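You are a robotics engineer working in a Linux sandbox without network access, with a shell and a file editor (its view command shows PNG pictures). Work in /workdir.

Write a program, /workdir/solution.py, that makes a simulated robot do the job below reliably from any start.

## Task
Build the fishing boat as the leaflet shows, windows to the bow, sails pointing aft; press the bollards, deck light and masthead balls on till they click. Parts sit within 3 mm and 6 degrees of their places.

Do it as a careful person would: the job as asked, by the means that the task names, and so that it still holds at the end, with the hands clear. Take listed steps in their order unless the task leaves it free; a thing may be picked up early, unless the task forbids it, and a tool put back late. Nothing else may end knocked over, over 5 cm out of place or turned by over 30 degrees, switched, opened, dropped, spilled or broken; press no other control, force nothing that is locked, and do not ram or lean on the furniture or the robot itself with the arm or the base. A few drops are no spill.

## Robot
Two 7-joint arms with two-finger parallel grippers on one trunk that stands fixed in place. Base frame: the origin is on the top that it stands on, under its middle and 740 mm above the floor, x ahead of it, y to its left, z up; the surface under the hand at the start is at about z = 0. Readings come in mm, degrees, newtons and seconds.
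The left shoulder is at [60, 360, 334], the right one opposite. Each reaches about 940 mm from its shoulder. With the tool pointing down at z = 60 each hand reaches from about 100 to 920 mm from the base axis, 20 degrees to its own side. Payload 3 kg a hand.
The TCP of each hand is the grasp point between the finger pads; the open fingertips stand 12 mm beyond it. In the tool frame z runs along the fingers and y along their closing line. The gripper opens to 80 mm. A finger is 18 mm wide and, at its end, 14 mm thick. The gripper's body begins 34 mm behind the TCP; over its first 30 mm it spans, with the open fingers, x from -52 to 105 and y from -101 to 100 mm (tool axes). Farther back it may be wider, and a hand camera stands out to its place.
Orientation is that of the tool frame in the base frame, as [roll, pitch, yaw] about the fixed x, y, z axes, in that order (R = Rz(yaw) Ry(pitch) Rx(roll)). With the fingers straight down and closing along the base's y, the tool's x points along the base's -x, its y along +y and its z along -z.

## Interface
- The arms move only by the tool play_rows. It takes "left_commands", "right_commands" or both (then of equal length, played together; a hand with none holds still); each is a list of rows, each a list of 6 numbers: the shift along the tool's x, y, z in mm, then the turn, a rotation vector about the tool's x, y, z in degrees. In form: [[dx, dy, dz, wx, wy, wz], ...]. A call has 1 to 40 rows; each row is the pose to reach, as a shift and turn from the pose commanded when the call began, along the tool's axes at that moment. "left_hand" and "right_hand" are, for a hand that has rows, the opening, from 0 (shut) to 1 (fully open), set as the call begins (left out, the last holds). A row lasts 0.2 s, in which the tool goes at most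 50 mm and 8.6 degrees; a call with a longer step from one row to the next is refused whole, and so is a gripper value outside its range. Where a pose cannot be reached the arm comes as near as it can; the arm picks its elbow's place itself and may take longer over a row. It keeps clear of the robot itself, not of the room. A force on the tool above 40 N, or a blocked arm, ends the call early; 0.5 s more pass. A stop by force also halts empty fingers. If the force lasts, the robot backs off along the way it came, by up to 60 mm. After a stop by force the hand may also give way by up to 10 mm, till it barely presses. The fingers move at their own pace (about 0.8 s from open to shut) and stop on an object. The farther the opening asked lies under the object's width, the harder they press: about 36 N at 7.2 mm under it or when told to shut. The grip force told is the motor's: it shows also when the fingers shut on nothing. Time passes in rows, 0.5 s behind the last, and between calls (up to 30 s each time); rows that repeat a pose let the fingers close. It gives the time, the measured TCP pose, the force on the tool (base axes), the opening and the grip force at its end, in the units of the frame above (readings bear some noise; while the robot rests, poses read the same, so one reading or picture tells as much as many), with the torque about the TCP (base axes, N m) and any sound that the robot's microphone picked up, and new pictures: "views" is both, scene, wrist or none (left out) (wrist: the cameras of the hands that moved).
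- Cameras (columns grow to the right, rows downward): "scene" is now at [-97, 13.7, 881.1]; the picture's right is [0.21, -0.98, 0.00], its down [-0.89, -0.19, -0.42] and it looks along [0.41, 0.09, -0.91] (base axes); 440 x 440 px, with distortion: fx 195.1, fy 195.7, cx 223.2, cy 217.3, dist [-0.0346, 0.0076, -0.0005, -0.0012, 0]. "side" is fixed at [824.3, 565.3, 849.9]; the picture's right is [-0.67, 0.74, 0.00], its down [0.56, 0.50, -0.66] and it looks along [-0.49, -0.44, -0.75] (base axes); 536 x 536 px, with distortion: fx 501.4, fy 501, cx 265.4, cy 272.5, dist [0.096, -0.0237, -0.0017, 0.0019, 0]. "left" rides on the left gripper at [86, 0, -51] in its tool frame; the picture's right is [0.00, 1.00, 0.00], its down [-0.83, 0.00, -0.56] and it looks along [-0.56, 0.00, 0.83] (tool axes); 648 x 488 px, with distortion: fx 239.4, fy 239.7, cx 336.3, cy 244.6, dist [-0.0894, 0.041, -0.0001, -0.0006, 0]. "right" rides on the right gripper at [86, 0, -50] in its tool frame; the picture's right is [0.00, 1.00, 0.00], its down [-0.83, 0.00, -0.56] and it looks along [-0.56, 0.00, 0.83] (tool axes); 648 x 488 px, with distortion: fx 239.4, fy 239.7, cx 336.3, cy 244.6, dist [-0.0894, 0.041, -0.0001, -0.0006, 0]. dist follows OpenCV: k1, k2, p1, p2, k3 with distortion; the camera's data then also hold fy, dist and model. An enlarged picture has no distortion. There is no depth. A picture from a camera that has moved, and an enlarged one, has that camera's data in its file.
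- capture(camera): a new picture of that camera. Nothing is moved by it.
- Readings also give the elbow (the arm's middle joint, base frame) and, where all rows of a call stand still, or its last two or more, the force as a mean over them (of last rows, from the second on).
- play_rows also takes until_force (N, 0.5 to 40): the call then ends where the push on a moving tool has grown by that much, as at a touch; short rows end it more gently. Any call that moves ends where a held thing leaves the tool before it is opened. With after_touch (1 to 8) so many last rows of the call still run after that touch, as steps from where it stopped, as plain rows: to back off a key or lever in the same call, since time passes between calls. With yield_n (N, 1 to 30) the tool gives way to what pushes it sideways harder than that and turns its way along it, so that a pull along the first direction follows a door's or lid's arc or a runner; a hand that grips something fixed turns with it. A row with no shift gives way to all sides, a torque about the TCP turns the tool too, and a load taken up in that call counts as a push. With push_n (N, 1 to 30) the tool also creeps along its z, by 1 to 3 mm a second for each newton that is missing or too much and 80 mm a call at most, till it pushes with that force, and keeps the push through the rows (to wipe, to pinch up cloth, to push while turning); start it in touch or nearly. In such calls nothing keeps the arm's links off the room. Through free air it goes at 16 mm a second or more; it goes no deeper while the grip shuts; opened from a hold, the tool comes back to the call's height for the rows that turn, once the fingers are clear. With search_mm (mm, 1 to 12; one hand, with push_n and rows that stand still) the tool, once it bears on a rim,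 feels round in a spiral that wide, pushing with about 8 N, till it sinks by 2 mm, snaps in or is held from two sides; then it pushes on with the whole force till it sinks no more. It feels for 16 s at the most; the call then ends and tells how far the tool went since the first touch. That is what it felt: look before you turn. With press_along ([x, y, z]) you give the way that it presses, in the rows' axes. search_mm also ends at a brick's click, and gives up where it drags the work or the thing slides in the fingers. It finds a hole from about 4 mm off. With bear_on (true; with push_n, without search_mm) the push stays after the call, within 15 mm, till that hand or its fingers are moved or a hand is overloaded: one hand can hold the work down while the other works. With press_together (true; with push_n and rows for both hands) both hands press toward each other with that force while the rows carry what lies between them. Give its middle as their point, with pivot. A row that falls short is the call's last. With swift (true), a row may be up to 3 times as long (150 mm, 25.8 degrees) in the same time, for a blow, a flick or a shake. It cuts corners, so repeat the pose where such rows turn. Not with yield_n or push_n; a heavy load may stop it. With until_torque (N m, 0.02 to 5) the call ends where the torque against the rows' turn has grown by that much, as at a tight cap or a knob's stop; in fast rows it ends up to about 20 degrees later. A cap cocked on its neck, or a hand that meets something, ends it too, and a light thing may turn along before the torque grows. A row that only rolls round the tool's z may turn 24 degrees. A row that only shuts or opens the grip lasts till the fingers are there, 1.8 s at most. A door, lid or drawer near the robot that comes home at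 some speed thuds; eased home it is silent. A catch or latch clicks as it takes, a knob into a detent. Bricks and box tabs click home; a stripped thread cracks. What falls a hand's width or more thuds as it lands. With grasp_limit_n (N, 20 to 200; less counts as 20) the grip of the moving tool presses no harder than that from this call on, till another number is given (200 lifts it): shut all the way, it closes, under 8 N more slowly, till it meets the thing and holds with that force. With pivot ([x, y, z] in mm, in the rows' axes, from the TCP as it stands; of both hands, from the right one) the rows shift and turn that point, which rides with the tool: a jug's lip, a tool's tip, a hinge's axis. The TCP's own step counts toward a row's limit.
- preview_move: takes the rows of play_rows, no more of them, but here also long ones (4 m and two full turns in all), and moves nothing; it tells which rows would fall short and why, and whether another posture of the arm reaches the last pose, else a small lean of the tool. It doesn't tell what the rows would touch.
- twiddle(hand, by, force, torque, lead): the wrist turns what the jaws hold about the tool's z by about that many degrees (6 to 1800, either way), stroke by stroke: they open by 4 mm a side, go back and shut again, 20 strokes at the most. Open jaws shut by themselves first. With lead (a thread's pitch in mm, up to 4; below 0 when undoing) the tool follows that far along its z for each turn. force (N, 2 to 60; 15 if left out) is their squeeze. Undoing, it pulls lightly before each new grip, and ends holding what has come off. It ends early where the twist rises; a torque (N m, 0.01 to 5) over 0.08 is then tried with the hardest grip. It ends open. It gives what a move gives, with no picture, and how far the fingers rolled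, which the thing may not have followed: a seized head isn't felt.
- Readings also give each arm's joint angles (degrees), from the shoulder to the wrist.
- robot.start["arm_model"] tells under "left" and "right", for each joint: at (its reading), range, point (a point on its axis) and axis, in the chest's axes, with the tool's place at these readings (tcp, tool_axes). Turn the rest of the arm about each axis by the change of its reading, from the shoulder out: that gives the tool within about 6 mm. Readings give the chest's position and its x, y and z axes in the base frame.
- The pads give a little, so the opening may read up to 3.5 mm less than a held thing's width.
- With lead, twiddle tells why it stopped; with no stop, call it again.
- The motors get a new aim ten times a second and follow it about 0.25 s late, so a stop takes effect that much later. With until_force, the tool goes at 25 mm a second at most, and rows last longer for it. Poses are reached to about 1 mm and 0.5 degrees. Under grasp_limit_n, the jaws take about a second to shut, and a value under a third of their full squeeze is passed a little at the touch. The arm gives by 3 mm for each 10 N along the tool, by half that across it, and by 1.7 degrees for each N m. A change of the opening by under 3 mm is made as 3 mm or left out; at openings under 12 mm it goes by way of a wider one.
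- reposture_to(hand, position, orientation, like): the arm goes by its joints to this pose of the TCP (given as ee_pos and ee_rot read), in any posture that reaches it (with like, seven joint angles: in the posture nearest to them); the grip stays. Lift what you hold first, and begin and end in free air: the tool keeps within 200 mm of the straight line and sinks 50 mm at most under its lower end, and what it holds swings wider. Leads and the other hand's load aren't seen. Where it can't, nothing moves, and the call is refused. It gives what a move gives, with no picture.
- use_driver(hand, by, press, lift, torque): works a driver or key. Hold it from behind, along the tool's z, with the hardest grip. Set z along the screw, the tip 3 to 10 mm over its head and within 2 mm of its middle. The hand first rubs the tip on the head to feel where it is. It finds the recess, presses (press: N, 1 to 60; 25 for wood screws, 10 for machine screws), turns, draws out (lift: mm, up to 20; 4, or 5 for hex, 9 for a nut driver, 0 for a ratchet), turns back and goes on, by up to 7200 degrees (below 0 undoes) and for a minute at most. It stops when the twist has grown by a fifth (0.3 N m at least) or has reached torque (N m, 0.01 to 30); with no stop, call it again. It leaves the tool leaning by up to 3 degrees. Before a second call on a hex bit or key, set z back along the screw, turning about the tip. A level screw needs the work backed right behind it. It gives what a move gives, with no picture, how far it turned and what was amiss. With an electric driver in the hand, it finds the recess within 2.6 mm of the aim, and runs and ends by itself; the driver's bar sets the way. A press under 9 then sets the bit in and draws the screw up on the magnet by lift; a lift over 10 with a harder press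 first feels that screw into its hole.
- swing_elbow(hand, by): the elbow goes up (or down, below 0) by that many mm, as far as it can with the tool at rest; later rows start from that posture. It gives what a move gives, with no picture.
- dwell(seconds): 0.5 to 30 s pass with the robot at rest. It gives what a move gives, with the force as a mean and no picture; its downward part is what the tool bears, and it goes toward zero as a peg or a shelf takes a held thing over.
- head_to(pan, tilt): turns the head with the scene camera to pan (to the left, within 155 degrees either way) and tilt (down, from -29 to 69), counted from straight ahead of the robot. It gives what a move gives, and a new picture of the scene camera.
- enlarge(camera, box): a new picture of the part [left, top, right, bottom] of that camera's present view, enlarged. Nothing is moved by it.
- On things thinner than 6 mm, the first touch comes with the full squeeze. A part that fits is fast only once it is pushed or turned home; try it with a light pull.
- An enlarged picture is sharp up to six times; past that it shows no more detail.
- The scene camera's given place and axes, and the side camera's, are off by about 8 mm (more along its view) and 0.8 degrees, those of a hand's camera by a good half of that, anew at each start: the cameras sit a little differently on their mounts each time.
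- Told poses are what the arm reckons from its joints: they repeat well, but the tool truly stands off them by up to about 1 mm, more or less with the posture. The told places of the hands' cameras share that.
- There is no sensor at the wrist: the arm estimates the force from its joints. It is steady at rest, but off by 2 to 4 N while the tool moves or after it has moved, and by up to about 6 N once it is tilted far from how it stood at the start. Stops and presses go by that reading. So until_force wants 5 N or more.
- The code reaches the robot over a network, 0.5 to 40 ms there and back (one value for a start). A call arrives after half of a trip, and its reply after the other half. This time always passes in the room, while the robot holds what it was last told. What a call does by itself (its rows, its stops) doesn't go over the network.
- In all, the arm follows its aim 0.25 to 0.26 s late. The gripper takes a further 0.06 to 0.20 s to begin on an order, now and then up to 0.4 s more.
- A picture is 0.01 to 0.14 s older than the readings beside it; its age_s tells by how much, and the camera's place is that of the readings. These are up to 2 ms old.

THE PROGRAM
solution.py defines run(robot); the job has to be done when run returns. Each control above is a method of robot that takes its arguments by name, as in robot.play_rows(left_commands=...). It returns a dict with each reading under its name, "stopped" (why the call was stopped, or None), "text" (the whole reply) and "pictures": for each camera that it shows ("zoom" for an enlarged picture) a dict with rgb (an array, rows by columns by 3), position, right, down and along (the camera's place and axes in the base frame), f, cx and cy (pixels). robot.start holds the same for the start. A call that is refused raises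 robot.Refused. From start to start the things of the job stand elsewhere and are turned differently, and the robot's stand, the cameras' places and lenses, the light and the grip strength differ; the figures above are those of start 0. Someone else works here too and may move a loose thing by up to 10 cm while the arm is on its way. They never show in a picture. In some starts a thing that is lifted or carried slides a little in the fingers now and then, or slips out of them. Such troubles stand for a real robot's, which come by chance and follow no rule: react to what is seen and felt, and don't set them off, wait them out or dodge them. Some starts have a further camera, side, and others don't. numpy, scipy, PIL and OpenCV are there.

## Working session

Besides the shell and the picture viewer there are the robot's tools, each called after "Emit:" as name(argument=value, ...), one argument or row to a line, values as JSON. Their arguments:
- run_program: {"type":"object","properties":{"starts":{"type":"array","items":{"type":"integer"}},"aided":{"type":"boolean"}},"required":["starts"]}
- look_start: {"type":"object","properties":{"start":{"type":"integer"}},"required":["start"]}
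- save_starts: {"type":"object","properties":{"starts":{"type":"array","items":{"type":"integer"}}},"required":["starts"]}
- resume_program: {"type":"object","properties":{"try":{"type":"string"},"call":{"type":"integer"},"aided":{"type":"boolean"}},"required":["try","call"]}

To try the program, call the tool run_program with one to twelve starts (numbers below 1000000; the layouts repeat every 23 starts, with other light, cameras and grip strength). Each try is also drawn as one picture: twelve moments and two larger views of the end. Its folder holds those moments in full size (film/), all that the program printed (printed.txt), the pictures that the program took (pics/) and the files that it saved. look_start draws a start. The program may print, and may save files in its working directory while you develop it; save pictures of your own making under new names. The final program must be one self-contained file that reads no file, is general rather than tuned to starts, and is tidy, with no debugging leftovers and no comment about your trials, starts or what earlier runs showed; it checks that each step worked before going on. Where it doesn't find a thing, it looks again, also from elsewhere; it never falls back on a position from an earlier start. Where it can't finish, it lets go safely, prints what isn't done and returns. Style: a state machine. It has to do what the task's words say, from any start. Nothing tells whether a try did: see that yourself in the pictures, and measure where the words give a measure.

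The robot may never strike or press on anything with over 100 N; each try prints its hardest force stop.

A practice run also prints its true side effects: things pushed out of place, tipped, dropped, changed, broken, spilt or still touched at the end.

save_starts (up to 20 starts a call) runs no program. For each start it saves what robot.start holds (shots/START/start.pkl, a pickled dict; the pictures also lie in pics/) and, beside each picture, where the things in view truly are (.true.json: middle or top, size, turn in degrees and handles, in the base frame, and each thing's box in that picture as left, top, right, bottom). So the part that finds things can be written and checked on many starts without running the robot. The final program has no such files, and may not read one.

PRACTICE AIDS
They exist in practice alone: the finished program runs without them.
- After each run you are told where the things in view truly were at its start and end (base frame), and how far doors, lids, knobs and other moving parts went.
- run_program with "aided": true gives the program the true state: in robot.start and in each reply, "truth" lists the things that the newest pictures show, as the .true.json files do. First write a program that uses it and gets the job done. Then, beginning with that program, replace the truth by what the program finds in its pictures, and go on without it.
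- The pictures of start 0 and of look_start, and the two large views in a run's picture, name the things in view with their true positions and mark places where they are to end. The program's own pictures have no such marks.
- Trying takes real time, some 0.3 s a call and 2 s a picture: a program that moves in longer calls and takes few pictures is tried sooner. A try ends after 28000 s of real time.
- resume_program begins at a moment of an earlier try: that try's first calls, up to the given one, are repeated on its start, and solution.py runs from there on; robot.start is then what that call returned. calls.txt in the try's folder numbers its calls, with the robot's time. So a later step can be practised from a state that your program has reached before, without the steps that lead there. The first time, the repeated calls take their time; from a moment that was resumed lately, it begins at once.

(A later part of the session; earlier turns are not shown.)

```bash
cd /workdir && bash dev/seg.sh 30_17 100 180 "==|transfer|identify|find_again|BLOCKED|next_target" | cut -c1-130 | head -40; grep -A20 -m1 "== plan" runs/030_start17/log.txt | grep -E "bollard|ball"
```

```text
[100] == aim port bollard t=139
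[102] == press port bollard t=141
[108] == let_go port bollard t=147
[110] == check port bollard t=150
[110] == plan starboard bollard t=150
[110] transfer: ASIDE fore mast right cost 64.6 (pick 38.1 place 20) w10/48 grip [ 11.5 0 105.4][0, 13, 0, 4, 0, 8] tilt 66 slant 
[110] transfer: right cost 2.5 (pick 1.2 place 1.3) w10/22 grip [ 8.6 0 112. ] tilt 90 slant 0/90 q [ 51. 26. -1. 122. 1. 31. -41.
[110] == approach starboard bollard t=150
[122] find_again: None
[122] == search starboard bollard t=180
[122] next_target: [230. 100. 0.] missing ['fore mast']
[131] == search starboard bollard t=199
[131] next_target: [230. 180. 0.] missing ['fore mast']
[135] identify: [257.4 254.6 74. ] r9 STRANGER
[135] == search starboard bollard t=201
[135] next_target: [240. 10. 0.] missing ['fore mast']
[139] identify: [264.6 245.1 74. ] r8 STRANGER
[139] == search starboard bollard t=204
[139] next_target: [230. 230. 0.] missing ['fore mast']
[142] identify: [271.2 281.9 12. ] r21 STRANGER
[142] == search starboard bollard t=206
[142] next_target: [260. 60. 0.] missing ['fore mast']
[145] identify: [510.3 -74.8 12. ] r35 STRANGER
[146] identify: [287.2 278.4 12. ] r4 STRANGER
[146] == search starboard bollard t=210
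[146] next_target: [240. -40. 0.] missing ['fore mast']
[150] identify: [498.8 124. 12. ] r29 STRANGER
[151] identify: [508.2 -63.1 12. ] r14 STRANGER
[152] identify: [ 510.8 -111. 12. ] r10 STRANGER
[152] == search starboard bollard t=212
[152] next_target: [200. 140. 0.] missing ['fore mast']
[156] identify: [556.7 -89. 12. ] r92 STRANGER
[157] identify: [494.7 173.3 12. ] r8 STRANGER
[157] == search starboard bollard t=215
[157] next_target: [260. 140. 0.] missing ['fore mast']
[160] == search starboard bollard t=218
[160] next_target: [200. 40. 0.] missing ['fore mast']
[163] == search starboard bollard t=220
[163] next_target: [ 50. 480. 0.] missing ['fore mast']
[163] == search starboard bollard t=220
      port bollard (471.18 -34.15 -0.00 | yaw 0.0 lean 0.0)
      starboard bollard (343.40 -70.85 0.00 | yaw 0.0 lean 0.0)
      fore masthead ball (413.30 -44.22 -0.00 | yaw -0.0 lean 0.0)
      aft masthead ball (357.07 184.45 -0.00 | yaw -0.0 lean 0.0)
```

View /workdir/shots/17/pics/000_scene.png

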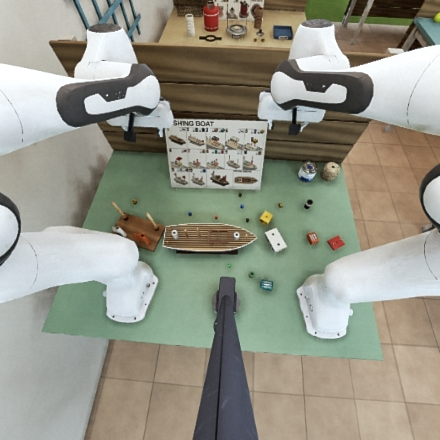

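```bash
cd /workdir && grep -E "transfer:" runs/030_start17/log.txt | head -24 | cut -c1-110 | grep -n -E "NONE|ASIDE"; timeout 550 python3 dev/p2.py v mast 30_17 | cut -c1-220
```

```text
11:[53]   transfer: NONE 0.0s
12:[53]   transfer: ASIDE green side lamp right cost 14.4 (pick 12.6 place 1.8) w13/26 grip [-0.7 -0.  14.8][0, 0
13:[53]   transfer: ASIDE green side lamp right cost 13.3 (pick 12.6 place 0.7) w13/26 grip [-0.7 -0.  14.8][0, 0
14:[53]   transfer: NONE 0.0s
15:[53]   transfer: NONE 6.3s
16:[53]   transfer: NONE 0.0s
17:[53]   transfer: NONE 0.0s
19:[53]   transfer: NONE 0.0s
20:[53]   transfer: NONE 0.0s
21:[53]   transfer: NONE 0.0s
22:[53]   transfer: NONE 0.0s
30_17 fore mast      NONE 0.2s 
30_17 aft mast       NONE 0.6s 
30_17 fore mast      NONE 0.0s 
30_17 aft mast       NONE 0.0s 
30_17 mast collar    left cost 15.6 (pick 5.5 place 9.5) w19/31 grip [ 1.  -0.  14.8] tilt 15 slant 15/15 q [ -12.    4.   -3.  155.    1.   36. -180.] -> [  76.   -6.  -11.  137.   -3.   64. -184.] z 175 idle 0 0.5s 1 1
30_17 aft mast       NONE 0.0s 
30_17 aft mast       NONE 0.0s 
30_17 fore masthead  left cost 4.6 (pick 4.3 place 0.3) w15/27 grip [ 0. -0. 14.] tilt 0 slant 0/0 q [  68.   23.  -18.  129.   14.   29. -141.] -> [  63.  -15.    2.  148.    1.   48. -157.] z 206 idle 0 0.1s 1 2 1 0.1s
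30_17 aft mast       NONE 0.0s 
30_17 aft mast       NONE 0.0s 
30_17 aft masthead b right cost 4.5 (pick 2.7 place 0.7) w15/27 grip [ 0.  0. 14.] tilt 0 slant 0/0 q [  55.   33.    6.  111.   -6.   36. -130.] -> [  58.   13.   17.  113.   -5.   54. -106.] z 206 idle 0 0.1s 1 1 1 0.1
30_17 total 2s
```

```bash
cd /workdir && cat src/f_world.py | sed -n 1,244p
```

```text
# ---------------------------------------------------------------- what stands in the arms' way

TRAVEL_ROOM = 20.0                                      # kept free round a travelling arm
LEVERS = np.array([11, 11, 8, 9, 4, 4, 1.8])            # about how many mm a degree of each joint moves the hand


@dataclass(eq=False)
class Thing:
    """Something in the scene. `local` is its pose on its parent, or None while its place is unknown."""

    kind: Kind
    local: np.ndarray = None
    parent: "Thing" = None
    evidence: float = 0.0       # how many edge points bore out its pose

    @property
    def shape(self):
        return self.kind.shape

    @property
    def pose(self):
        if self.parent is None or self.local is None:
            return self.local
        return None if self.parent.pose is None else self.parent.pose @ self.local

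    def put(self, pose, parent=None):
        self.local, self.parent = pose if parent is None else inverse(parent.pose) @ pose, parent


def fixture(solids, pose=np.eye(4)):
    return Thing(Kind(Shape(plain=solids, grain=5)), pose)


def separation(a, a_radii, b, b_radii):
    """The least gaps (n) between two sets of spheres whose centres are (n, i, 3) and (n or 1, j, 3)."""
    squares = np.sum(a ** 2, -1)[:, :, None] + np.sum(b ** 2, -1)[:, None] - 2 * a @ b.transpose(0, 2, 1)
    return (np.sqrt(np.maximum(squares, 0)) - a_radii[:, None] - b_radii).min((1, 2))


class World:
    """The robot, the room and the things on the table, as far as they are known."""

    def __init__(self, start):
        self.arms = [Arm(name, start) for name in ("right", "left")]
        self.postures, self.openings = {}, {}
        self.trails = {arm: [] for arm in self.arms}     # postures that each arm has lately passed through
        self.refused = {arm: [] for arm in self.arms}    # postures that have proved to be of no use
        head = np.asarray(start["pictures"]["scene"]["position"], float)
        post = np.linspace(circle(22, 100, count=12), circle(40, head[2], head[0], head[1], count=12), 4)
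        base = [lathe([(74, 0), (70, 70), (58, 140)]), block(165, 194, 0, 20, -72), block(150, 150, 0, 85, -55)]
        self.fixtures = [*(fixture(base, frame(arm.shoulder * [1, 1, 0])) for arm in self.arms),
                         fixture([lathe([(53, 0), (53, 36), (36, 86)]), block(168, 58, 85, 103, -11), post[:3]])]
        # What the robot takes for its own body, as upright rods with round ends: x, y, radius, bottom, top.
        rods = np.array([(0, 0, 74, 78, 78), (-50, 0, 74, 78, 78), (0, 0, 66, 138, 138), (0, 0, 55, 138, 205)])
        self.body = [(0, 0, 8, 0, 600), *(rod + [*arm.shoulder[:2], 0, 0, 0] for arm in self.arms for rod in rods)]
        self.head = fixture([post[2:], block(160, 160, head[2] - 80, head[2] + 80, head[0], head[1])])
        self.hull, self.rack, self.leaflet = Thing(HULL), Thing(RACK), Thing(LEAFLET)
        self.parts = {step: Thing(step.kind, frame(step.racked), self.rack) if step.racked else Thing(step.kind)
                      for step in STEPS}
        self.clutter = []
        self.table = np.array([[-100.0, -600.0], [750.0, 600.0]])    # its near right and far left corners
        self.unknown = 230.0                                         # things not yet seen may stand this high

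    def things(self, skip=()):
        every = [self.head, *self.fixtures, *self.clutter, self.hull, self.rack, self.leaflet, *self.parts.values()]
        return [thing for thing in every if thing not in skip and thing.pose is not None]

    def riders(self, thing):
        """The thing and all that it carries."""
        return [thing, *(rider for part in self.parts.values() if part.parent is thing for rider in self.riders(part))]

    def seat(self, step):
        """Where a step's part is to sit: on the hull, or on the part that carries it."""
        if step.on is None:
            return self.hull.pose @ frame(step.seat)
        return self.parts[step.on].pose @ frame(np.subtract(step.seat, step.on.seat))

    def other(self, arm):
        return self.arms[1 - self.arms.index(arm)]

    def on_table(self, points, inset=0.0):
        return np.all((points[..., :2] > self.table[0] + inset) & (points[..., :2] < self.table[1] - inset), -1)

    def screens(self, skip=()):
        """The things as (shape, pose)."""
        return [(thing.shape, thing.pose) for thing in self.things([self.head, *skip])]

    @contextlib.contextmanager
    def supposing(self, places):
        """For a while, has the parts stand elsewhere: places is {part: (pose, parent)}."""
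        before = {part: (part.local, part.parent) for part in places}
        for part, place in places.items():
            part.put(*place)
        try:
            yield
        finally:
            for part in places:
                part.local, part.parent = before[part]

    def beads(self, arm, with_hand=True):
        """An arm as it stands, as a screen."""
        spheres = arm.spheres[(arm.spheres["jaw"] == 0) & (with_hand | (arm.spheres["link"] < TOOL - 1))]
        return Beads(arm.centres(self.postures[arm], spheres)[0], spheres["radius"]), np.eye(4)

    def clearance(self, points, reach, skip=()):
        """The distance from each point to the nearest thing, up to the reach."""
        found = np.array(np.broadcast_to(reach, len(points)), float)
        around = (points - found[:, None]).T.copy(), (points + found[:, None]).T.copy()
        lowest, highest = around[0].min(1, initial=np.inf), around[1].max(1, initial=-np.inf)
        for thing in self.things(skip):
            pose = thing.pose
            middle, half = carry(pose, thing.shape.middle), np.abs(pose[:3, :3]) @ (thing.shape.high - thing.shape.middle)
            if np.all((lowest < middle + half) & (highest > middle - half)):
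                near = np.all((around[0] < (middle + half)[:, None]) & (around[1] > (middle - half)[:, None]), 0)
                found[near] = np.minimum(found[near], thing.shape.distance(carry(inverse(pose), points[near])))
        return found

    def room(self, centres, spheres, skip=(), enough=TRAVEL_ROOM):
        """The least gap that each set of spheres has to spare, up to `enough`; below 0 it is too near to something."""
        need = spheres["radius"] + spheres["room"]
        x, y, z = np.moveaxis(centres, -1, 0)
        reach = np.tile(need + enough, len(centres))
        free = self.clearance(centres.reshape(-1, 3), reach, skip).reshape(z.shape)
        room = np.min([free, z - self.unknown, self.table[1, 0] - x, self.table[1, 1] - y], 0) - need
        for rod_x, rod_y, radius, bottom, top in self.body:
            apart = np.sqrt((x - rod_x) ** 2 + (y - rod_y) ** 2 + (z - np.clip(z, bottom, top)) ** 2) - radius
            room = np.minimum(room, apart - spheres["radius"] - spheres["berth"])
        return room.min(1, initial=enough)

    def arm_room(self, arm, q, spheres, skip=(), idle=None):
        """The room that the spheres have in each posture, the other arm as it stands or in the posture `idle`."""
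        link, radii, shy = spheres["link"], spheres["radius"], spheres["radius"] + spheres["berth"]
        centres = arm.centres(q, spheres)
        other = self.other(arm)
        beside = other.centres(self.postures[other] if idle is None else idle, other.bulk)
        big = (radii > 6) | (spheres["room"] == 0)
        room = np.minimum(self.room(centres[:, link > 1], spheres[link > 1], skip),
                          separation(centres[:, big], shy[big], beside, other.bulk["radius"] + 6))
        upper, fore, hand = link < 3, link == 4, big & (link == TOOL)
        wrist = big & (link > 3) & ((link > 4) | (spheres["at"][:, 2] > -100))
        folds = np.min([(self.table[1, 1] - centres[:, link < 2, 1] - (radii + spheres["room"])[link < 2]).min(1),
                        separation(centres[:, wrist], shy[wrist], centres[:, upper], radii[upper] + 4),
                        separation(centres[:, hand], radii[hand], centres[:, fore], radii[fore] - 4)], 0)
        return np.where(folds < 0, np.minimum(folds, room), room)

    def forget_refusals(self):
        self.refused = {arm: [] for arm in self.arms}

    def untried(self, arm, q, apart):
        """Which postures lie that many degrees from all that have proved to be of no use."""
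        return np.all(np.abs(q[:, None] - np.reshape(self.refused[arm], (-1, 7))).max(2) > apart, 1)


class Router:
    """Finds an arm's way to a posture, straight in the joints from stop to stop.

    It grows a tree of postures from either end till the two meet, and makes do with less room as it goes on.
    """

    STRIDE = 22.0       # mm between the postures that are checked

    def __init__(self, world, arm, goal, spheres, skip=()):
        self.world, self.arm, self.spheres, self.skip = world, arm, spheres, skip
        self.ends = np.array([world.postures[arm], goal])
        self.tools = np.array([arm.tool(q) for q in self.ends])
        self.end_room = world.arm_room(arm, self.ends, spheres, skip)
        self.trees = [[[q]] for q in self.ends]     # for each end, the ways that lead away from it
        self.patience = 1.0                         # falls to 0, where the arm barely gets through
        self.random = np.random.default_rng(0)

    def passable(self, q):
        """Which postures have the room that the arm should have gained since it left either end."""
        away = np.linalg.norm(self.arm.links(q)[1][:, TOOL, None] - self.tools[:, :3, 3], axis=2)
        slope, most = 0.01 + 0.14 * self.patience, 3 + (TRAVEL_ROOM - 4.5) * self.patience
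        needed = np.minimum((self.end_room - 1.5 + slope * away).min(1), most)
        return ((self.world.arm_room(self.arm, q, self.spheres, self.skip) >= needed) & (self.arm.slack(q) > 0)
                & (self.world.untried(self.arm, q, 8) | (away[:, 0] < 20)))

    def clear(self, a, b):
        line = np.linspace(a, b, 3 + int(np.abs(a - b) @ LEVERS / self.STRIDE))
        return self.passable(line[2::5]).all() and self.passable(line).all()

    def lifted(self, end):
        """Postures with the hand straight above where it is at that end."""
        found = [self.ends[end]]
        for height in np.arange(30, 250, 30):
            found.append(self.arm.follow(found[-1], shifted(self.tools[end], height * UP)[None])[0])
        return [q for q in found[2::2] if self.arm.slack(q) > 2]

    def grow(self, end, aims, strides=12):
        """Extends a tree from its nearest postures towards the aims, each as far as the way is free."""
        tree = self.trees[end]
        tips = np.array([way[-1] for way in tree])
        nearest = (np.abs(aims[:, None] - tips) @ LEVERS).argmin(1)
        lengths = np.maximum(np.abs(aims - tips[nearest]) @ LEVERS / self.STRIDE, 1)
        ways, reached = np.arange(len(aims)), tips[nearest]
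        for stride in range(1, strides + 1):
            ways = ways[lengths[ways] > stride - 1]
            if len(ways):
                q = aims[ways] + (tips[nearest] - aims)[ways] * np.maximum(1 - stride / lengths[ways, None], 0)
                free = self.passable(q)
                ways = ways[free]
                reached[ways] = q[free]
        tree += [[*tree[k], q] for k, q in zip(nearest, reached) if np.any(q != tips[k])]

    def aims(self, end, count):
        """Random postures: near a tree, near the other tree, and with the hand high in front."""
        own, other = (np.array([tree[k][-1] for k in self.random.integers(len(tree), size=count)])
                      for tree in (self.trees[end], self.trees[1 - end]))
        aims = np.where(self.random.random(own.shape) < self.random.random((count, 1)), other, own)
        aims[::3, :4] = 0, -10, 0, 90
        aims += self.random.normal(0, 30, aims.shape) * (self.random.random(aims.shape) < 0.5)
        return np.clip(aims, self.arm.low + 4, self.arm.high - 4)

    def shortened(self, stops):
        route, at = [], 0
        while at < len(stops) - 1:
            at = next((k for k in range(len(stops) - 1, at + 1, -1) if self.clear(stops[at], stops[k])), at + 1)
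            route.append(stops[at])
        return route

    def find(self):
        """The stops after the present posture, or None."""
        failed = set()
        for attempt in range(45):
            self.patience = min(max(1.3 - attempt / 12, 0), 1)
            for end in (0, 1) if attempt else ():
                trail = self.world.trails[self.arm] * (1 - end)
                first = np.reshape(self.lifted(end) + trail, (-1, 7))
                self.grow(end, *((first, 40) if attempt == 1 else (self.aims(end, 30),)))
            a, b = (np.array([way[-1] for way in tree]) for tree in self.trees)
            apart = np.abs(a[:, None] - b) @ LEVERS
            for i, j in failed:
                apart[i, j] = np.inf
            for _ in range(min(apart.size - len(failed), 10)):
                i, j = np.unravel_index(apart.argmin(), apart.shape)
                if self.clear(a[i], b[j]):
                    return self.shortened(self.trees[0][i] + self.trees[1][j][::-1])
                failed.add((i, j))
                apart[i, j] = np.inf
                apart[i] *= 1.3
                apart[:, j] *= 1.3
        return None
```

```bash
cd /workdir && cat > dev/p3.py <<'E'
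# p3.py RUN "step name" : why has a step no transfer (world as at its turn)
A0=__import__('sys').argv[1:]
exec(open('/workdir/dev/p2.py').read().split("VERB=0")[0])
def why(n,name,snap=0):
    b=load(n); W=b.world; P=b.planner
    if snap: restore(W,json.loads(open(rundir(n)+'/snaps.jsonl').readlines()[snap]))
    step=next(s for s in STEPS if s.name==name); part=W.parts[step]
    with P.ahead(list(STEPS) if not snap else [step],step):
        _print(n,name,pp(part.pose),'seat',pp(W.hull.pose@frame(step.seat)))
        groups=P.square_picks(part); T=P.seats(step)
        _print(' groups',len(groups),'picks',sum(map(len,groups)))
        for g in sorted(groups,key=lambda g:g['cost'].min())[:40]:
            out=[]
            for arm in W.arms:
                pk=[P.reach(arm,g['tool'],g['cost'],P.lift(part),[part],idle) for idle in P.idles(arm)]
                pl=[P.placing(arm,part,g[0],T,idle) for idle in P.idles(arm)]
                f=lambda L:'%.0f'%min(r.cost for r in L if r) if any(L) else '-'
                out.append(f'{arm.name[0]} {f(pk)}/{f(pl)}')
            poses=T.poses@g[0]['grip']; hc=P.hand_costs(poses,T.heights,g[0]['width']+RELEASE_PLAY,[part])
            _print('  ',g[0]['grip'][:3,3].round().astype(int),'tilt %.0f'%slant(g[0]['grip']),'w%.0f'%g[0]['width'],'n',len(g),'handok',np.isfinite(hc).sum(),*out)
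if __name__=='__main__': why(A0[0],A0[1],int(A0[2]) if len(A0)>2 else 0)
E
python3 dev/p3.py 30_17 "fore mast"; python3 dev/p3.py 30_17 "aft mast" | head -16
```

```text
30_17 fore mast (-88.51 354.74 12.00 | yaw 149.9 lean 0.0) seat (239.59 -23.71 62.00 | yaw -86.6 lean 0.0)
 groups 0 picks 0
30_17 aft mast (41.22 279.43 12.00 | yaw 149.9 lean 0.0) seat (225.44 214.07 62.00 | yaw -86.6 lean 0.0)
 groups 0 picks 0
```

```bash
cd /workdir && python3 dev/p3.py 30_18 "white sail" | head -30;  python3 dev/p3.py 30_22 "fore masthead ball" | head -14; grep -E "BLOCKED|DROP" runs/030_start22/log.txt | uniq | cut -c1-100
```

```text
30_18 white sail (250.13 429.59 12.00 | yaw -80.3 lean 0.0) seat (135.65 -48.15 97.00 | yaw 63.1 lean 0.0)
 groups 85 picks 88
   [ 0  0 70] tilt 0 w16 n 1 handok 3 r -/7 l -/8
   [ 0  0 70] tilt 0 w16 n 1 handok 3 r -/7 l -/8
   [ 0  0 70] tilt 0 w16 n 1 handok 0 r -/- l -/-
   [ 0  0 70] tilt 0 w16 n 1 handok 0 r -/- l -/-
   [-1  0 70] tilt 15 w16 n 1 handok 0 r -/- l -/-
   [-1  0 70] tilt 15 w16 n 1 handok 0 r -/- l -/-
   [ 0  0 76] tilt 0 w16 n 1 handok 4 r -/6 l -/7
   [ 0  0 76] tilt 0 w16 n 1 handok 4 r -/6 l -/7
   [ 0  0 70] tilt 0 w16 n 1 handok 3 r -/9 l -/9
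   [ 0  0 70] tilt 0 w16 n 1 handok 3 r -/10 l -/10
   [-1  0 70] tilt 15 w16 n 1 handok 0 r -/- l -/-
   [-1  0 70] tilt 15 w16 n 1 handok 0 r -/- l -/-
   [ 1  0 70] tilt 15 w16 n 1 handok 3 r -/6 l -/8
   [ 1  0 70] tilt 15 w16 n 1 handok 3 r -/6 l -/7
   [ 1  0 70] tilt 15 w16 n 1 handok 0 r -/- l -/-
   [ 1  0 70] tilt 15 w16 n 1 handok 0 r 12/- l -/-
   [-2  0 70] tilt 28 w16 n 1 handok 0 r -/- l -/-
   [-2  0 70] tilt 28 w16 n 1 handok 0 r -/- l -/-
   [ 0  0 76] tilt 0 w16 n 1 handok 0 r -/- l -/-
   [ 0  0 76] tilt 0 w16 n 1 handok 0 r -/- l -/-
   [-1  0 76] tilt 15 w16 n 1 handok 0 r -/- l -/-
   [-1  0 76] tilt 15 w16 n 1 handok 0 r -/- l -/-
   [-1  0 76] tilt 15 w16 n 1 handok 0 r -/- l -/-
   [-1  0 76] tilt 15 w16 n 1 handok 0 r -/- l -/-
   [-2  0 76] tilt 28 w16 n 1 handok 0 r -/- l -/-
   [-2  0 76] tilt 28 w16 n 1 handok 0 r -/- l -/-
   [ 1  0 76] tilt 15 w16 n 1 handok 4 r -/5 l -/8
   [ 1  0 76] tilt 15 w16 n 1 handok 4 r -/5 l -/6
30_22 fore masthead ball (159.38 -310.20 0.00 | yaw -0.0 lean 0.0) seat (197.92 -174.25 192.00 | yaw -74.1 lean 0.0)
 groups 0 picks 0
[0] DROPS {'fore mast': ['lift', 51.99863925407107], 'orange sail': ['lift', 42.9268175278562]}
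[447] FORCED DROP fore mast (454.32 174.02 63.82 | yaw -34.4 lean 1.1)
[449] BLOCKED a part slipped out of the left hand
[545] FORCED DROP orange sail (385.51 178.65 54.27 | yaw -93.7 lean 1.1)
[547] BLOCKED a part slipped out of the left hand
[725] BLOCKED a part is nowhere to be seen
[860] BLOCKED no way to bring the fore masthead ball to its place
[888] BLOCKED no way to bring the fore masthead ball to its place
```

```bash
cd /workdir && grep -E "settle|track" runs/030_start17/log.txt | head -8 | cut -c1-140; ls runs/030_start17/pics | head -8; grep -A20 -m1 "== plan" runs/030_start22/log.txt | grep -E "bollard|ball"; bash dev/seg.sh 30_22 600 892 "transfer|identify.*[0-9] *$|find_again|BLOCKED|== (plan|check|let_go)" | cut -c1-120 | head -30
```

```text
[5]   settle: hull (229.98 80.19 0.00 | yaw -86.3 lean 0.0) cover 0.77 share 0.74 0.1s
[5]   settle: leaflet (514.98 87.97 0.00 | yaw 3.6 lean 0.0) cover 0.85 share 0.57 0.0s
[5]   settle: rack (-9.60 348.84 0.00 | yaw 149.9 lean 0.0) cover 0.67 share 0.35 0.0s
[16]   track: hull True (233.50 78.70 0.00 | yaw -86.6 lean 0.0) 0.1s
[40]   track: hull True (233.50 78.70 0.00 | yaw -86.6 lean 0.0) 0.1s
[73]   track: hull True (233.50 78.70 0.00 | yaw -86.6 lean 0.0) 0.1s
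[99]   track: hull True (233.75 78.92 0.01 | yaw -86.3 lean 0.0) 0.1s
[121]   track: hull True (233.48 78.31 0.16 | yaw -86.6 lean 0.0) 0.1s
000_left.json
000_left.png
000_right.json
000_right.png
000_scene.json
000_scene.png
000_side.json
000_side.png
      port bollard (396.21 -115.39 0.00 | yaw -0.0 lean 0.0)
      starboard bollard (389.60 -328.38 -0.00 | yaw -0.0 lean 0.0)
      fore masthead ball (159.38 -310.20 0.00 | yaw -0.0 lean 0.0)
      aft masthead ball (219.43 283.04 0.00 | yaw 0.0 lean 0.0)
[725] BLOCKED a part is nowhere to be seen
[796] == plan orange sail t=950
[796] transfer: NONE
[796] transfer: left cost 9.6 (pick 3.8 place 5.8) w16/28 grip [0 0 80.] tilt 0 slant 0/0 q [ 36. -12. -8. 161. -3. 31. 
[800] find_again: (384.39 181.36 11.99 | yaw -90.8 lean 0.5)
[816] == let_go orange sail t=983
[818] == check orange sail t=987
[825] == plan white sail t=996
[825] transfer: NONE
[825] transfer: right cost 11.3 (pick 3.0 place 7.2) w16/28 grip [ 0 0 70.] tilt 0 slant 0/0 q [62. 44. 1. 80. -1. 57. -
[834] find_again: (392.82 293.67 11.97 | yaw -94.5 lean 0.4)
[853] == let_go white sail t=1041
[855] == check white sail t=1045
[860] == plan fore masthead ball t=1049
[860] transfer: NONE
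[860] transfer: NONE
[860] BLOCKED no way to bring the fore masthead ball to its place
[860] == plan aft masthead ball t=1049
[860] transfer: right cost 7.8 (pick 6.9 place 0.9) w15/27 grip [ 1.9 0 15.4] tilt 28 slant 28/28 q [52. 50. 24. 84. 5. 
[867] find_again: (219.28 283.55 0.00 | yaw 0 lean 0)
[886] == let_go aft masthead ball t=1080
[888] == check aft masthead ball t=1083
[888] == plan fore masthead ball t=1083
[888] transfer: NONE
[888] transfer: NONE
[888] BLOCKED no way to bring the fore masthead ball to its place
[888] == plan fore masthead ball t=1083
[888] transfer: NONE
[888] transfer: NONE
[888] BLOCKED no way to bring the fore masthead ball to its place
```

```bash
cd /workdir && f=$(ls runs/030_start17/pics/*zoom.png | head -1); python3 mont.py v/a.png 1 1.4 $f; echo $f
```

```text
runs/030_start17/pics/006_zoom.png
```

View /workdir/v/a.png

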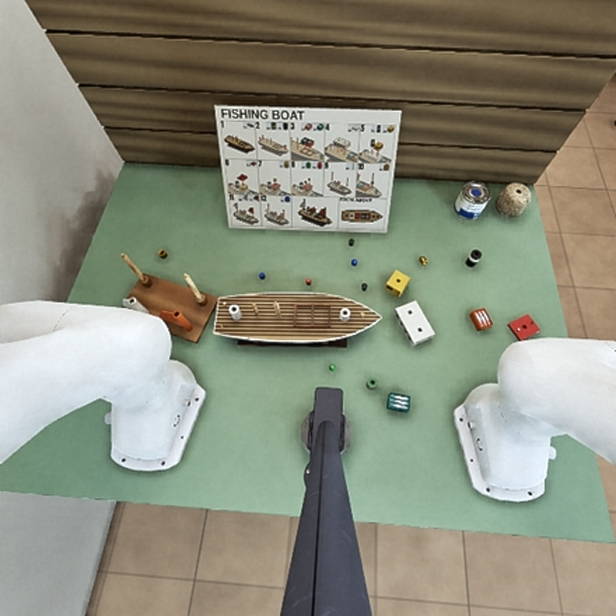

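```bash
cd /workdir && f=$(ls runs/030_start22/pics/*zoom.png | head -1); python3 mont.py v/a.png 1 1.4 $f; grep -E "ASIDE|== plan" runs/030_start22/log.txt | head -14 | cut -c1-150; cat src/e_arm.py | sed -n 1,75p
```

```text
[89] == plan winch drum t=93
[113] == plan port bollard t=142
[151] == plan starboard bollard t=183
[178] == plan orange fish load t=215
[207] == plan teal fish load t=253
[234] == plan deckhouse t=292
[259] == plan smokestack t=330
[284] == plan wheelhouse t=362
[322] == plan cabin roof t=413
[345] == plan deck light t=440
[385] == plan red side lamp t=484
[412] == plan green side lamp t=512
[435] == plan fore mast t=537
[453] == plan fore mast t=559
# ---------------------------------------------------------------- the arms' kinematics

UPPER_ARM = np.array([82.5, 0.0, 316.0])
FOREARM = np.array([-82.5, 0.0, 384.0])
WRIST_TO_TOOL = np.array([-88.0, 0.0, 207.0])
FINGERS_DOWN = np.diag([-1.0, 1.0, -1.0])
CAMERA_MOUNT = frame([86, 0, -51], rotation=spin([0, -34, 0]) @ spin([0, 0, 90]))
TOOL = 6
FINGERTIP = 12.0

# A sphere that rides on a link. It has to keep `room` from things, and the robot keeps it a `berth` from itself.
# `jaw` tells which way the gripper's opening moves it.
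SPHERE = np.dtype([("link", int), ("at", float, 3), ("radius", float), ("room", float), ("berth", float),
                   ("jaw", float)])
# The right arm as rods of spheres: link, the rod's two ends in that link's axes, radius, room, berth.
ARM_RODS = [
    (0, (0, 0, -190), (0, 0, -120), 60, 0, 34), (0, (0, -10, -80), (0, -78, 0), 58, 0, 34),
    (1, (0, 78, 0), (0, 10, 80), 58, 0, 34), (1, (0, 0, 120), (0, 0, 190), 58, 8, 34),
    (2, (0, 0, 215), (35, 20, 270), 58, 10, 36), (2, (82, 20, 316), (82, 62, 316), 56, 10, 36),
    (3, (0, -20, 0), (0, -62, 0), 56, 10, 36), (3, (-40, -25, 45), (-82, 0, 100), 58, 10, 36),
    (4, (0, 0, -250), (0, 10, -210), 58, 10, 36), (4, (0, 50, -185), (0, 55, -175), 45, 10, 36),
    (4, (0, 76, -150), (0, 94, -45), 34, 10, 36), (4, (0, 45, 0), (0, 82, 0), 50, 10, 36),
    (5, (0, 0, 0), (-45, 0, 0), 50, 8, 36), (5, (-88, 0, -42), (-88, 0, 25), 47, 8, 36),
    (6, (0, 0, -145), (0, 0, -130), 46, 6, 34),
    *((6, (12 * x, 45 * y, -127), (9 * x, 66 * y, -123), 24, 4, 34) for x in (1, -1) for y in (1, -1)),
    (6, (0, -80, -98), (0, 80, -98), 23, 3, 35), (6, (0, -81, -76), (0, 81, -76), 23, 3, 35),
    (6, (0, -82, -55), (0, 82, -55), 21, 2, 35), (6, (-10, -93, -42), (-10, 93, -42), 8, 2, 35),
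    (6, (10, -93, -42), (10, 93, -42), 8, 2, 35), (6, (-42, -10, -50), (-42, 10, -50), 12, 1, 33),
    (6, (-40, 0, -60), (-40, 0, -72), 18, 1, 33), (6, (35, 0, -97), (72, 0, -70), 10, 4, 26),
    (6, (87, -4, -55), (87, 4, -55), 21, 4, 26),
]
# One finger's spheres: x, y from the pad's face, z, radius.
FINGER_SPHERES = ([(x, y, z, 3) for x in (-6, 0, 6) for y in (3, 11) for z in (-3, 3, 9)]
                  + [(x, y, z, 6.5) for x in (-4, 4) for y, z in ((12, -9), (16, -16), (19, -23), (19, -30))])
SPHERES = np.array(
    [(link, centre, radius, room, berth, 0) for link, a, b, radius, room, berth in ARM_RODS
     for centre in np.linspace(a, b, 1 + math.ceil(math.dist(a, b) / (0.9 * radius)))]
    + [(TOOL, (x, jaw * y, z), radius, 1, 35, jaw) for jaw in (1, -1) for x, y, z, radius in FINGER_SPHERES], SPHERE)
HAND = SPHERES[SPHERES["link"] == TOOL]


def hand_centres(poses, openings):
    """Where the hand's spheres are (n, spheres, 3) at the tool poses."""
    at = np.tile(HAND["at"], (len(poses), 1, 1))
    at[..., 1] += np.multiply.outer(openings, HAND["jaw"]) / 2
    return at @ poses[:, :3, :3].transpose(0, 2, 1) + poses[:, None, :3, 3]


def finger_shape():
    """One finger as its camera sees it, the pad's face at y = 0."""
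    side = [(8.8, -5.1), (8.8, 8.7), (7.9, 10.8), (5.8, 11.7)]
    outline = side + [(-x, z) for x, z in side[::-1]]
    stem = np.array([rectangle(18, 7.3, -5.1, 0, 11.9), rectangle(21, 13.7, -22.4, 0, 18.9),
                     rectangle(21, 13.7, -35, 0, 18.9)])
    return Shape([plate(outline, 0, 9.5)], plain=[plate(outline, 9.5, 14.3), stem], step=0.5)


FINGER = finger_shape()
PALM = Shape(plain=[block(40, 202, -120, -34)])


def finger_poses(opening):
    return [frame(yaw=yaw) @ frame([0, opening / 2, 0]) for yaw in (0, 180)]


def turns(axis, degrees):
    """Rotation matrices about the y (1) or z (2) axis for an array of angles."""
    angle = np.radians(degrees)
    out = np.zeros(angle.shape + (3, 3))
    a, b = (axis + 1) % 3, (axis + 2) % 3
    out[..., axis, axis] = 1
    out[..., a, a] = out[..., b, b] = np.cos(angle)
    out[..., b, a], out[..., a, b] = np.sin(angle), -np.sin(angle)
    return out
```

View /workdir/v/a.png

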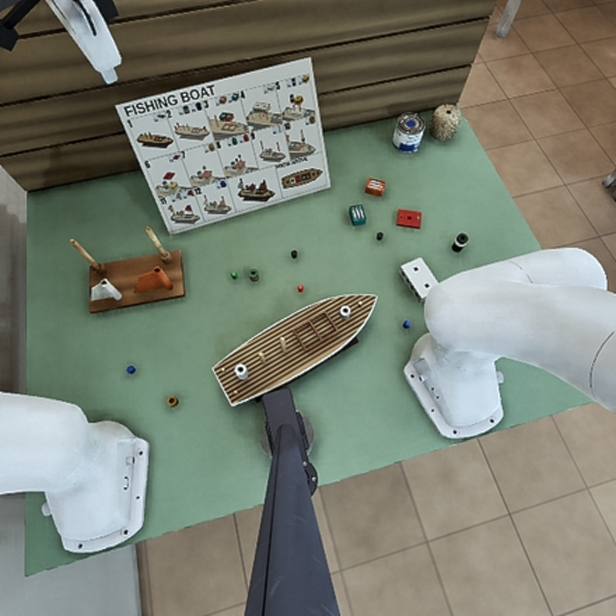

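```bash
cd /workdir && sed -n 75,172p src/e_arm.py; grep -n "def raised" -A8 src/a_geometry.py; cat > dev/p4.py <<'E'
exec(open('/workdir/dev/p3.py').read().split("if __name__")[0])
b=load(A0[0]); W=b.world; P=b.planner; step=next(s for s in STEPS if s.name==A0[1]); part=W.parts[step]
for upto in (STEPS[0],STEPS[6],step):
  with P.ahead(list(STEPS),upto):
    G_=P.rough_picks(part); _print(upto.name,'groups',len(G_),sum(map(len,G_)))
    if G_:
        g=np.concatenate(G_)
        for arm in W.arms:
            idx,q=arm.postures(g['tool']); ok=arm.slack(q)>5
            room=W.arm_room(arm,q[ok],arm.bulk,[part],P.idles(arm)[0]) if ok.any() else np.array([-99])
            _print(' ',arm.name,len(q),ok.sum(),np.sort(room)[::-1][:5])
        _print('  tool z',np.unique(np.round(g['tool'][:,:3,2]*4)/4+0.,axis=0).tolist()[:12])
E
python3 dev/p4.py 30_22 "fore masthead ball"
```

```text
def tool_pose(xyz, yaw, tilt=0.0):
    """The tool with its fingers down, turned about the vertical; a positive tilt lifts its camera."""
    return frame(xyz, yaw) @ frame(rotation=FINGERS_DOWN @ spin([0, tilt, 0]))


class Arm:
    """Forward and inverse kinematics of one arm; joint angles in degrees, one posture to a row."""

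    def __init__(self, name, start):
        model = start["arm_model"][name]
        self.name = name
        self.side = np.sign(model["axis"][0][2])
        self.shoulder = np.round(np.add(start["chest position"], model["point"][0]))
        self.low, self.high = np.array(model["range"], float).T
        self.spheres = SPHERES.copy()
        self.spheres["at"][SPHERES["link"] < TOOL, 1] *= self.side
        self.bulk = self.spheres[SPHERES["radius"] > 15]

    def opened(self, opening):
        """All its spheres, with the fingers that far apart."""
        spheres = self.spheres.copy()
        spheres["at"][:, 1] += spheres["jaw"] * opening / 2
        return spheres

    def centres(self, q, spheres):
        """Where the spheres are (n, spheres, 3) in the postures q."""
        axes, origins = self.links(q)
        out = np.empty((len(axes), len(spheres), 3))
        for k in range(7):
            own = spheres["link"] == k
            out[:, own] = spheres["at"][own] @ axes[:, k].transpose(0, 2, 1) + origins[:, k, None]
        return out

    def links(self, q):
        """Axes (n, 7, 3, 3) and origins (n, 7, 3) of the links behind the seven joints; the last is the tool."""
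        q = np.atleast_2d(q)
        axes = [turns(2, self.side * q[:, 0])]
        for k in range(1, 7):
            axes.append(axes[-1] @ (turns(1, q[:, k]) if k % 2 else turns(2, self.side * q[:, k])))
        shoulder = np.tile(self.shoulder, (len(q), 1))
        elbow = shoulder + axes[2] @ UPPER_ARM
        wrist = elbow + axes[3] @ FOREARM
        origins = [shoulder, shoulder, shoulder, elbow, wrist, wrist, wrist + axes[5] @ WRIST_TO_TOOL]
        return np.stack(axes, 1), np.stack(origins, 1)

    def tool(self, q):
        axes, origins = self.links(q)
        return frame(origins[0, 6], rotation=axes[0, 6])

    def slack(self, q):
        """How far the posture is from a joint's end, or from where the wrist locks."""
        locked = np.hypot((np.abs(q[..., 4]) - 90) / 2, q[..., 5]) - 6
        return np.minimum(np.minimum(q - self.low, self.high - q).min(-1), locked)

    def postures(self, poses, step=4.0):
        """All postures for the tool poses, the last joint taken in steps: (index of the pose, posture)."""
        last = np.arange(self.low[6] + step, self.high[6], step)
        index = np.repeat(np.arange(len(poses)), len(last))
        q7 = np.tile(last, len(poses))
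        axes6 = poses[index, :3, :3] @ turns(2, -self.side * q7)
        reach = poses[index, :3, 3] - axes6 @ WRIST_TO_TOOL - self.shoulder
        upper, fore = np.linalg.norm(UPPER_ARM), np.linalg.norm(FOREARM)
        crook = math.degrees(math.atan2(UPPER_ARM[0], UPPER_ARM[2]) - math.atan2(FOREARM[0], FOREARM[2]))
        with np.errstate(invalid="ignore"):
            q4 = crook + np.degrees(np.arccos((np.sum(reach ** 2, 1) - upper ** 2 - fore ** 2) / (2 * upper * fore)))
            in4 = turns(1, -q4) @ UPPER_ARM + FOREARM
            in6 = np.einsum("nij,ni->nj", axes6, reach)
            roll = np.degrees(np.arcsin(-in6[:, 1] / in4[:, 0]))
        found = []
        for q5 in (roll, wrap(180 - roll)):
            q6 = np.degrees(np.arctan2(in4[:, 0] * np.cos(np.radians(q5)), in4[:, 2]) - np.arctan2(in6[:, 0], in6[:, 2]))
            axes3 = axes6 @ turns(1, -q6) @ turns(2, -q5) @ turns(1, -q4)
            for way in (1, -1):
                q1 = np.degrees(np.arctan2(way * axes3[:, 1, 2], way * axes3[:, 0, 2]))
                q2 = way * np.degrees(np.arccos(np.clip(axes3[:, 2, 2], -1, 1)))
                q3 = np.degrees(np.arctan2(way * axes3[:, 2, 1], -way * axes3[:, 2, 0]))
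                found.append(np.c_[self.side * q1, q2, self.side * q3, q4, self.side * q5, wrap(q6 - 70) + 70, q7])
        found = np.concatenate(found)
        possible = self.slack(found) > 0
        return np.tile(index, 4)[possible], found[possible]

    def follow(self, q, poses):
        """The postures that the least joint motion leads to, from q to nearby poses; NaN where there is none."""
        q = np.array(q, float, ndmin=2)
        for _ in range(5):
            axes, origins = self.links(q)
            tool = origins[:, 6]
            spins = np.stack([axes[:, k, :, 1] if k % 2 else self.side * axes[:, k, :, 2] for k in range(7)], 1)
            jacobian = np.concatenate([np.cross(spins, tool[:, None] - origins), 200 * spins], 2).transpose(0, 2, 1)
            miss = np.c_[poses[..., :3, 3] - tool,
                         100 * np.cross(axes[:, 6], poses[..., :3, :3], axisa=-2, axisb=-2).sum(1)]
            damped = jacobian @ jacobian.transpose(0, 2, 1) + 25 * np.eye(6)
            q = q + np.degrees(np.einsum("nij,ni->nj", jacobian, np.linalg.solve(damped, miss[..., None])[..., 0]))
        q[~(np.linalg.norm(miss, axis=1) < 1.0)] = np.nan
        return q

47:def raised(poses, heights, lean=0.0):
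48-    """The poses moved up; with a lean, they also draw back against the way that their z points."""
49-    out = poses.copy()
50-    out[..., :3, 3] += np.asarray(heights)[..., None] * (UP - lean * poses[..., :3, 2] * [1, 1, 0])
51-    return out
52-
53-
54-def inverse(pose):
55-    return frame(-pose[:3, 3] @ pose[:3, :3], rotation=pose[:3, :3].T)
winch drum groups 0 0
smokestack groups 0 0
fore masthead ball groups 0 0
```

```bash
cd /workdir && cat > dev/p5.py <<'E'
exec(open('/workdir/dev/p3.py').read().split("if __name__")[0])
b=load(A0[0]); W=b.world; P=b.planner; step=next(s for s in STEPS if s.name==A0[1]); part=W.parts[step]
rng=np.random.default_rng(1)
def rawroom(poses,op,H,lean):
    r=np.full(len(poses),20.)
    for s in np.linspace(0,1,6 if H else 1): r=np.minimum(r,W.room(hand_centres(raised(poses,np.full(len(poses),s*H),lean),op),HAND,(),20))
    return r
with P.ahead(list(STEPS),STEPS[6]):
  for H,lean,rl in ((0,0,16),(0,0,35),(75,.35,16),(75,.35,35),(75,.8,35),(40,.8,35)):
    res=[]
    for like,side,yaw in level_sides(part)[::2]:
        length,(low,high)=side[2:]
        B_=np.array([(-70,low-5,-length/2-9,-rl,-42,-28),(80,high+8,length/2+9,rl,42,28)])
        o=rng.uniform(*B_,(200,6))
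        for sc in .1*.8**np.arange(10):
            t=picks(part.kind,like,side,yaw,o,rough=True); r=rawroom(t['tool'],t['opening'],H,lean); f=np.where(t['sound'],r,r-50-t['cost'])
            k=np.argsort(-f)[:10]; best=(f[k[0]],yaw%360,o[k[0]].round(),t['opening'][k[0]].round())
            o=np.repeat(o[k],10,0); o=np.clip(o+rng.normal(0,sc,o.shape)*np.ptp(B_,axis=0)*(np.arange(len(o))%10>0)[:,None],*B_)
        res.append(best)
    _print(H,lean,rl); [_print('   %.1f yaw %.0f'%r[:2],*r[2:]) for r in sorted(res,key=lambda r:-r[0])[:3]]
E
timeout 500 python3 dev/p5.py 30_22 "fore masthead ball"
```

```text
0 0 16
   -8.4 yaw 75 [ 43.  -4.  -3.   3. -22. -25.] 80.0
   -8.8 yaw 360 [ 51.   4.   4.   0. -23.  -0.] 33.0
   -8.9 yaw 15 [ 54.  12.   3.   1. -39.  -2.] 39.0
0 0 35
   -8.6 yaw 360 [ 53.  -0.   4.  -2. -23.   0.] 33.0
   -9.1 yaw 75 [ 41.   0.  -4.   2. -18. -25.] 80.0
   -9.2 yaw 90 [ 43.  13.  -5.   2. -34. -24.] 80.0
75 0.35 16
   -7.9 yaw 60 [ 43.  15.   1.   2. -10. -26.] 80.0
   -9.3 yaw 75 [ 44.  10.   1.   3. -24. -21.] 74.0
   -11.3 yaw 15 [ 52.   1.   4.  -0. -37.   2.] 39.0
75 0.35 35
   -9.2 yaw 60 [ 45.  12.  -4.   3. -11. -27.] 80.0
   -10.4 yaw 90 [ 43.   6.  -4.   1. -35. -23.] 80.0
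   -10.7 yaw 30 [ 46.  10.   1.   3.   7. -27.] 80.0
75 0.8 35
   -8.3 yaw 15 [ 51.   1.   5.   0. -38.  -2.] 40.0
   -11.9 yaw 360 [ 54.  -5.  -1.  -2. -23.   0.] 33.0
   -12.9 yaw 60 [ 48.   3.   2.   6. -23.   1.] 33.0
40 0.8 35
   -8.9 yaw 360 [ 53.  16.   3.   1. -23.  17.] 66.0
   -11.2 yaw 15 [ 44.  -2.  -2.   2.  37. -22.] 79.0
   -13.1 yaw 45 [47.  3.  2.  5. -4. -6.] 41.0
```

```bash
cd /workdir && python3 - <<'E'
import glob,re
for d in sorted(glob.glob('runs/02[5-9]_*')+glob.glob('runs/030_*')):
    try: L=open(d+'/log.txt').read().split('\n')
    except: continue
    n=sum('== carry' in l for l in L); forced=0; sl=[]; step=''
    for l in L:
        m=re.search(r'== \w+ (.*) t=',l)
        if m: step=m[1]
        if 'FORCED' in l: forced=1
        if 'BLOCKED a part slipped' in l:
            if not forced: sl.append(step.split()[-1][:6])
            forced=0
    print(d[5:].replace('_start',':'),n,','.join(sl),end=' | ')
E
echo; for s in 14 3 15 16; do echo "#### $s"; grep -E "BLOCKED|FORCED" runs/030_start$s/log.txt | cut -c1-90 | uniq | head -18; done
```

```text
029:0 6  | 029:1 20  | 029:11 20  | 029:2 23  | 029:21 21 deckho | 029:3 13  | 029:4 21 wheelh,light | 029:5 27  | 029:6 20  | 029:7 20  | 029:8 24  | 029:9 20  | 030:10 22 wheelh | 030:12 21  | 030:13 13 roof,collar,collar | 030:14 17 deckho,light,mast | 030:15 18 drum,deckho,collar | 030:16 18 sail | 030:17 2  | 030:18 21  | 030:19 21  | 030:20 20  | 030:22 18  | 030:3 14  | 
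#### 14
[15] BLOCKED the right camera's pictures of the hull don't agree
[28] BLOCKED the right camera's pictures of the hull don't agree
[41] BLOCKED the right camera's pictures of the hull don't agree
[54] BLOCKED the right camera's pictures of the hull don't agree
[67] BLOCKED the right camera's pictures of the hull don't agree
[80] BLOCKED the right camera's pictures of the hull don't agree
[93] BLOCKED the right camera's pictures of the hull don't agree
[106] BLOCKED the right camera's pictures of the hull don't agree
[119] BLOCKED the right camera's pictures of the hull don't agree
[338] BLOCKED a part slipped out of the left hand
[486] BLOCKED a part slipped out of the right hand
[589] FORCED DROP fore mast (294.60 222.55 114.21 | yaw 59.8 lean 0.2)
[591] BLOCKED a part slipped out of the right hand
[597] BLOCKED the right arm stopped on its way: stopped (right hand): the force on the too
[629] BLOCKED a part slipped out of the right hand
[697] BLOCKED the grip missed the part
#### 3
[452] BLOCKED no way to bring the green side lamp to its place
[464] FORCED DROP fore mast (398.09 115.29 109.78 | yaw -11.3 lean 0.5)
[466] BLOCKED a part slipped out of the left hand
#### 15
[67] BLOCKED a part slipped out of the left hand
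[224] BLOCKED the grip missed the part
[266] BLOCKED a part slipped out of the right hand
[511] FORCED DROP fore mast (480.50 364.35 55.42 | yaw -60.9 lean 0.3)
[513] BLOCKED a part slipped out of the left hand
[578] BLOCKED a part slipped out of the right hand
[621] FORCED DROP orange sail (369.01 99.82 176.83 | yaw -100.0 lean 0.4)
[623] BLOCKED a part slipped out of the left hand
[931] BLOCKED no free way for the left arm
[955] BLOCKED a part is nowhere to be seen
[1119] BLOCKED a part is nowhere to be seen
[1291] BLOCKED a part is nowhere to be seen
#### 16
[481] FORCED DROP aft mast (404.02 424.96 53.90 | yaw 21.9 lean 0.9)
[483] BLOCKED a part slipped out of the left hand
[619] FORCED DROP white sail (327.55 417.54 54.68 | yaw -113.0 lean 1.1)
[621] BLOCKED a part slipped out of the right hand
[643] BLOCKED a part slipped out of the right hand
[663] BLOCKED the grip missed the part
[706] BLOCKED the grip missed the part
[860] BLOCKED a part is nowhere to be seen
[1007] BLOCKED a part is nowhere to be seen
```

```bash
cd /workdir && grep -E "calibrate:|settle: hull|REFUSED" runs/030_start14/log.txt | head -30 | cut -c1-150 | grep -n -E "calibrate|hull" | sed -n '1,4p;17,24p'; cat > dev/c1.py <<'E'
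exec(open('/workdir/dev/ev.py').read())
run=A[0]; ev=[e for e in looks(run) if e['state']=='calibrate' and e['by']=='right'][:6]
vs=[]
for e in ev: b,h,v=stage(e); vs.append(v)
hull=b.world.hull.pose
import builtins
_fit=fit
def fit(pairs,f,spread,widths,*a):
    r=_fit(pairs,f,spread,widths,*a)
    if len(spread)==1: _print('share %.2f'%r[1],end=' ')
    if len(spread)==16: G['X']=r[0]; G['PP']=(pairs,f(r[0])); _print(r[0])
    return r
r=calibrate(h,hull,vs[0::2],vs[1::2]); _print(pp(r))
pairs,poses=G['PP']
ims=[cv2.resize(draw(v,[(s,v.pose@p)],1),(432,325)) for (v,s),p in list(zip(pairs,poses))[:3]]+[cv2.resize(draw(vs[1+2*k],[(FINGER,vs[1+2*k].pose@p) for p in poses[3+2*k:5+2*k]],1),(432,325)) for k in range(3)]
sheet(ims,3)
E
python3 dev/c1.py 30_14
```

```text
1:[5]   settle: hull (279.28 71.52 -0.00 | yaw 91.5 lean 0.0) cover 0.74 share 0.69 0.1s
2:[15]   calibrate: right None corr [0.0, 0.0, 0.0] [0.0, 0.0, 0.0] mount [86.8, -0.7, -50.4] 1.1s
3:[18]   settle: hull (279.22 70.93 -0.00 | yaw 91.6 lean 0.0) cover 0.75 share 0.72 0.1s
4:[28]   calibrate: right None corr [0.0, 0.0, 0.0] [0.0, 0.0, 0.0] mount [86.8, -0.7, -50.4] 1.1s
17:[109]   settle: hull (279.10 70.97 -0.00 | yaw 91.6 lean 0.0) cover 0.75 share 0.72 0.1s
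18:[119]   calibrate: right None corr [0.0, 0.0, 0.0] [0.0, 0.0, 0.0] mount [86.8, -0.7, -50.4] 1.0s
19:[122]   settle: hull (279.02 71.91 -0.00 | yaw 91.4 lean 0.0) cover 0.76 share 0.70 0.1s
20:[132]   calibrate: right (278.48 77.10 0.00 | yaw 91.0 lean 0.0) corr [6.05, 1.75, 1.37] [-0.05, -0.11, -0.25] mount [86.84, -0.7, -50.42] 1.0s
21:[156]   calibrate: left (278.19 76.81 0.00 | yaw 91.2 lean 0.0) corr [6.21, 4.98, 15.12] [0.36, 0.52, -0.46] mount [88.51, -1.23, -51.09] 0.9s
[ 6.5 -2.9  7.6 -0.7 -0.3 -0.1  9.4 -2.5 -0.5  0.   0.  -1.  -0.  -0.1 -0.1  0.1]
share 0.56 share 0.58 share 0.58 share 0.20 share 0.32 share 0.27 share 0.33 share 0.21 share 0.25 None
```

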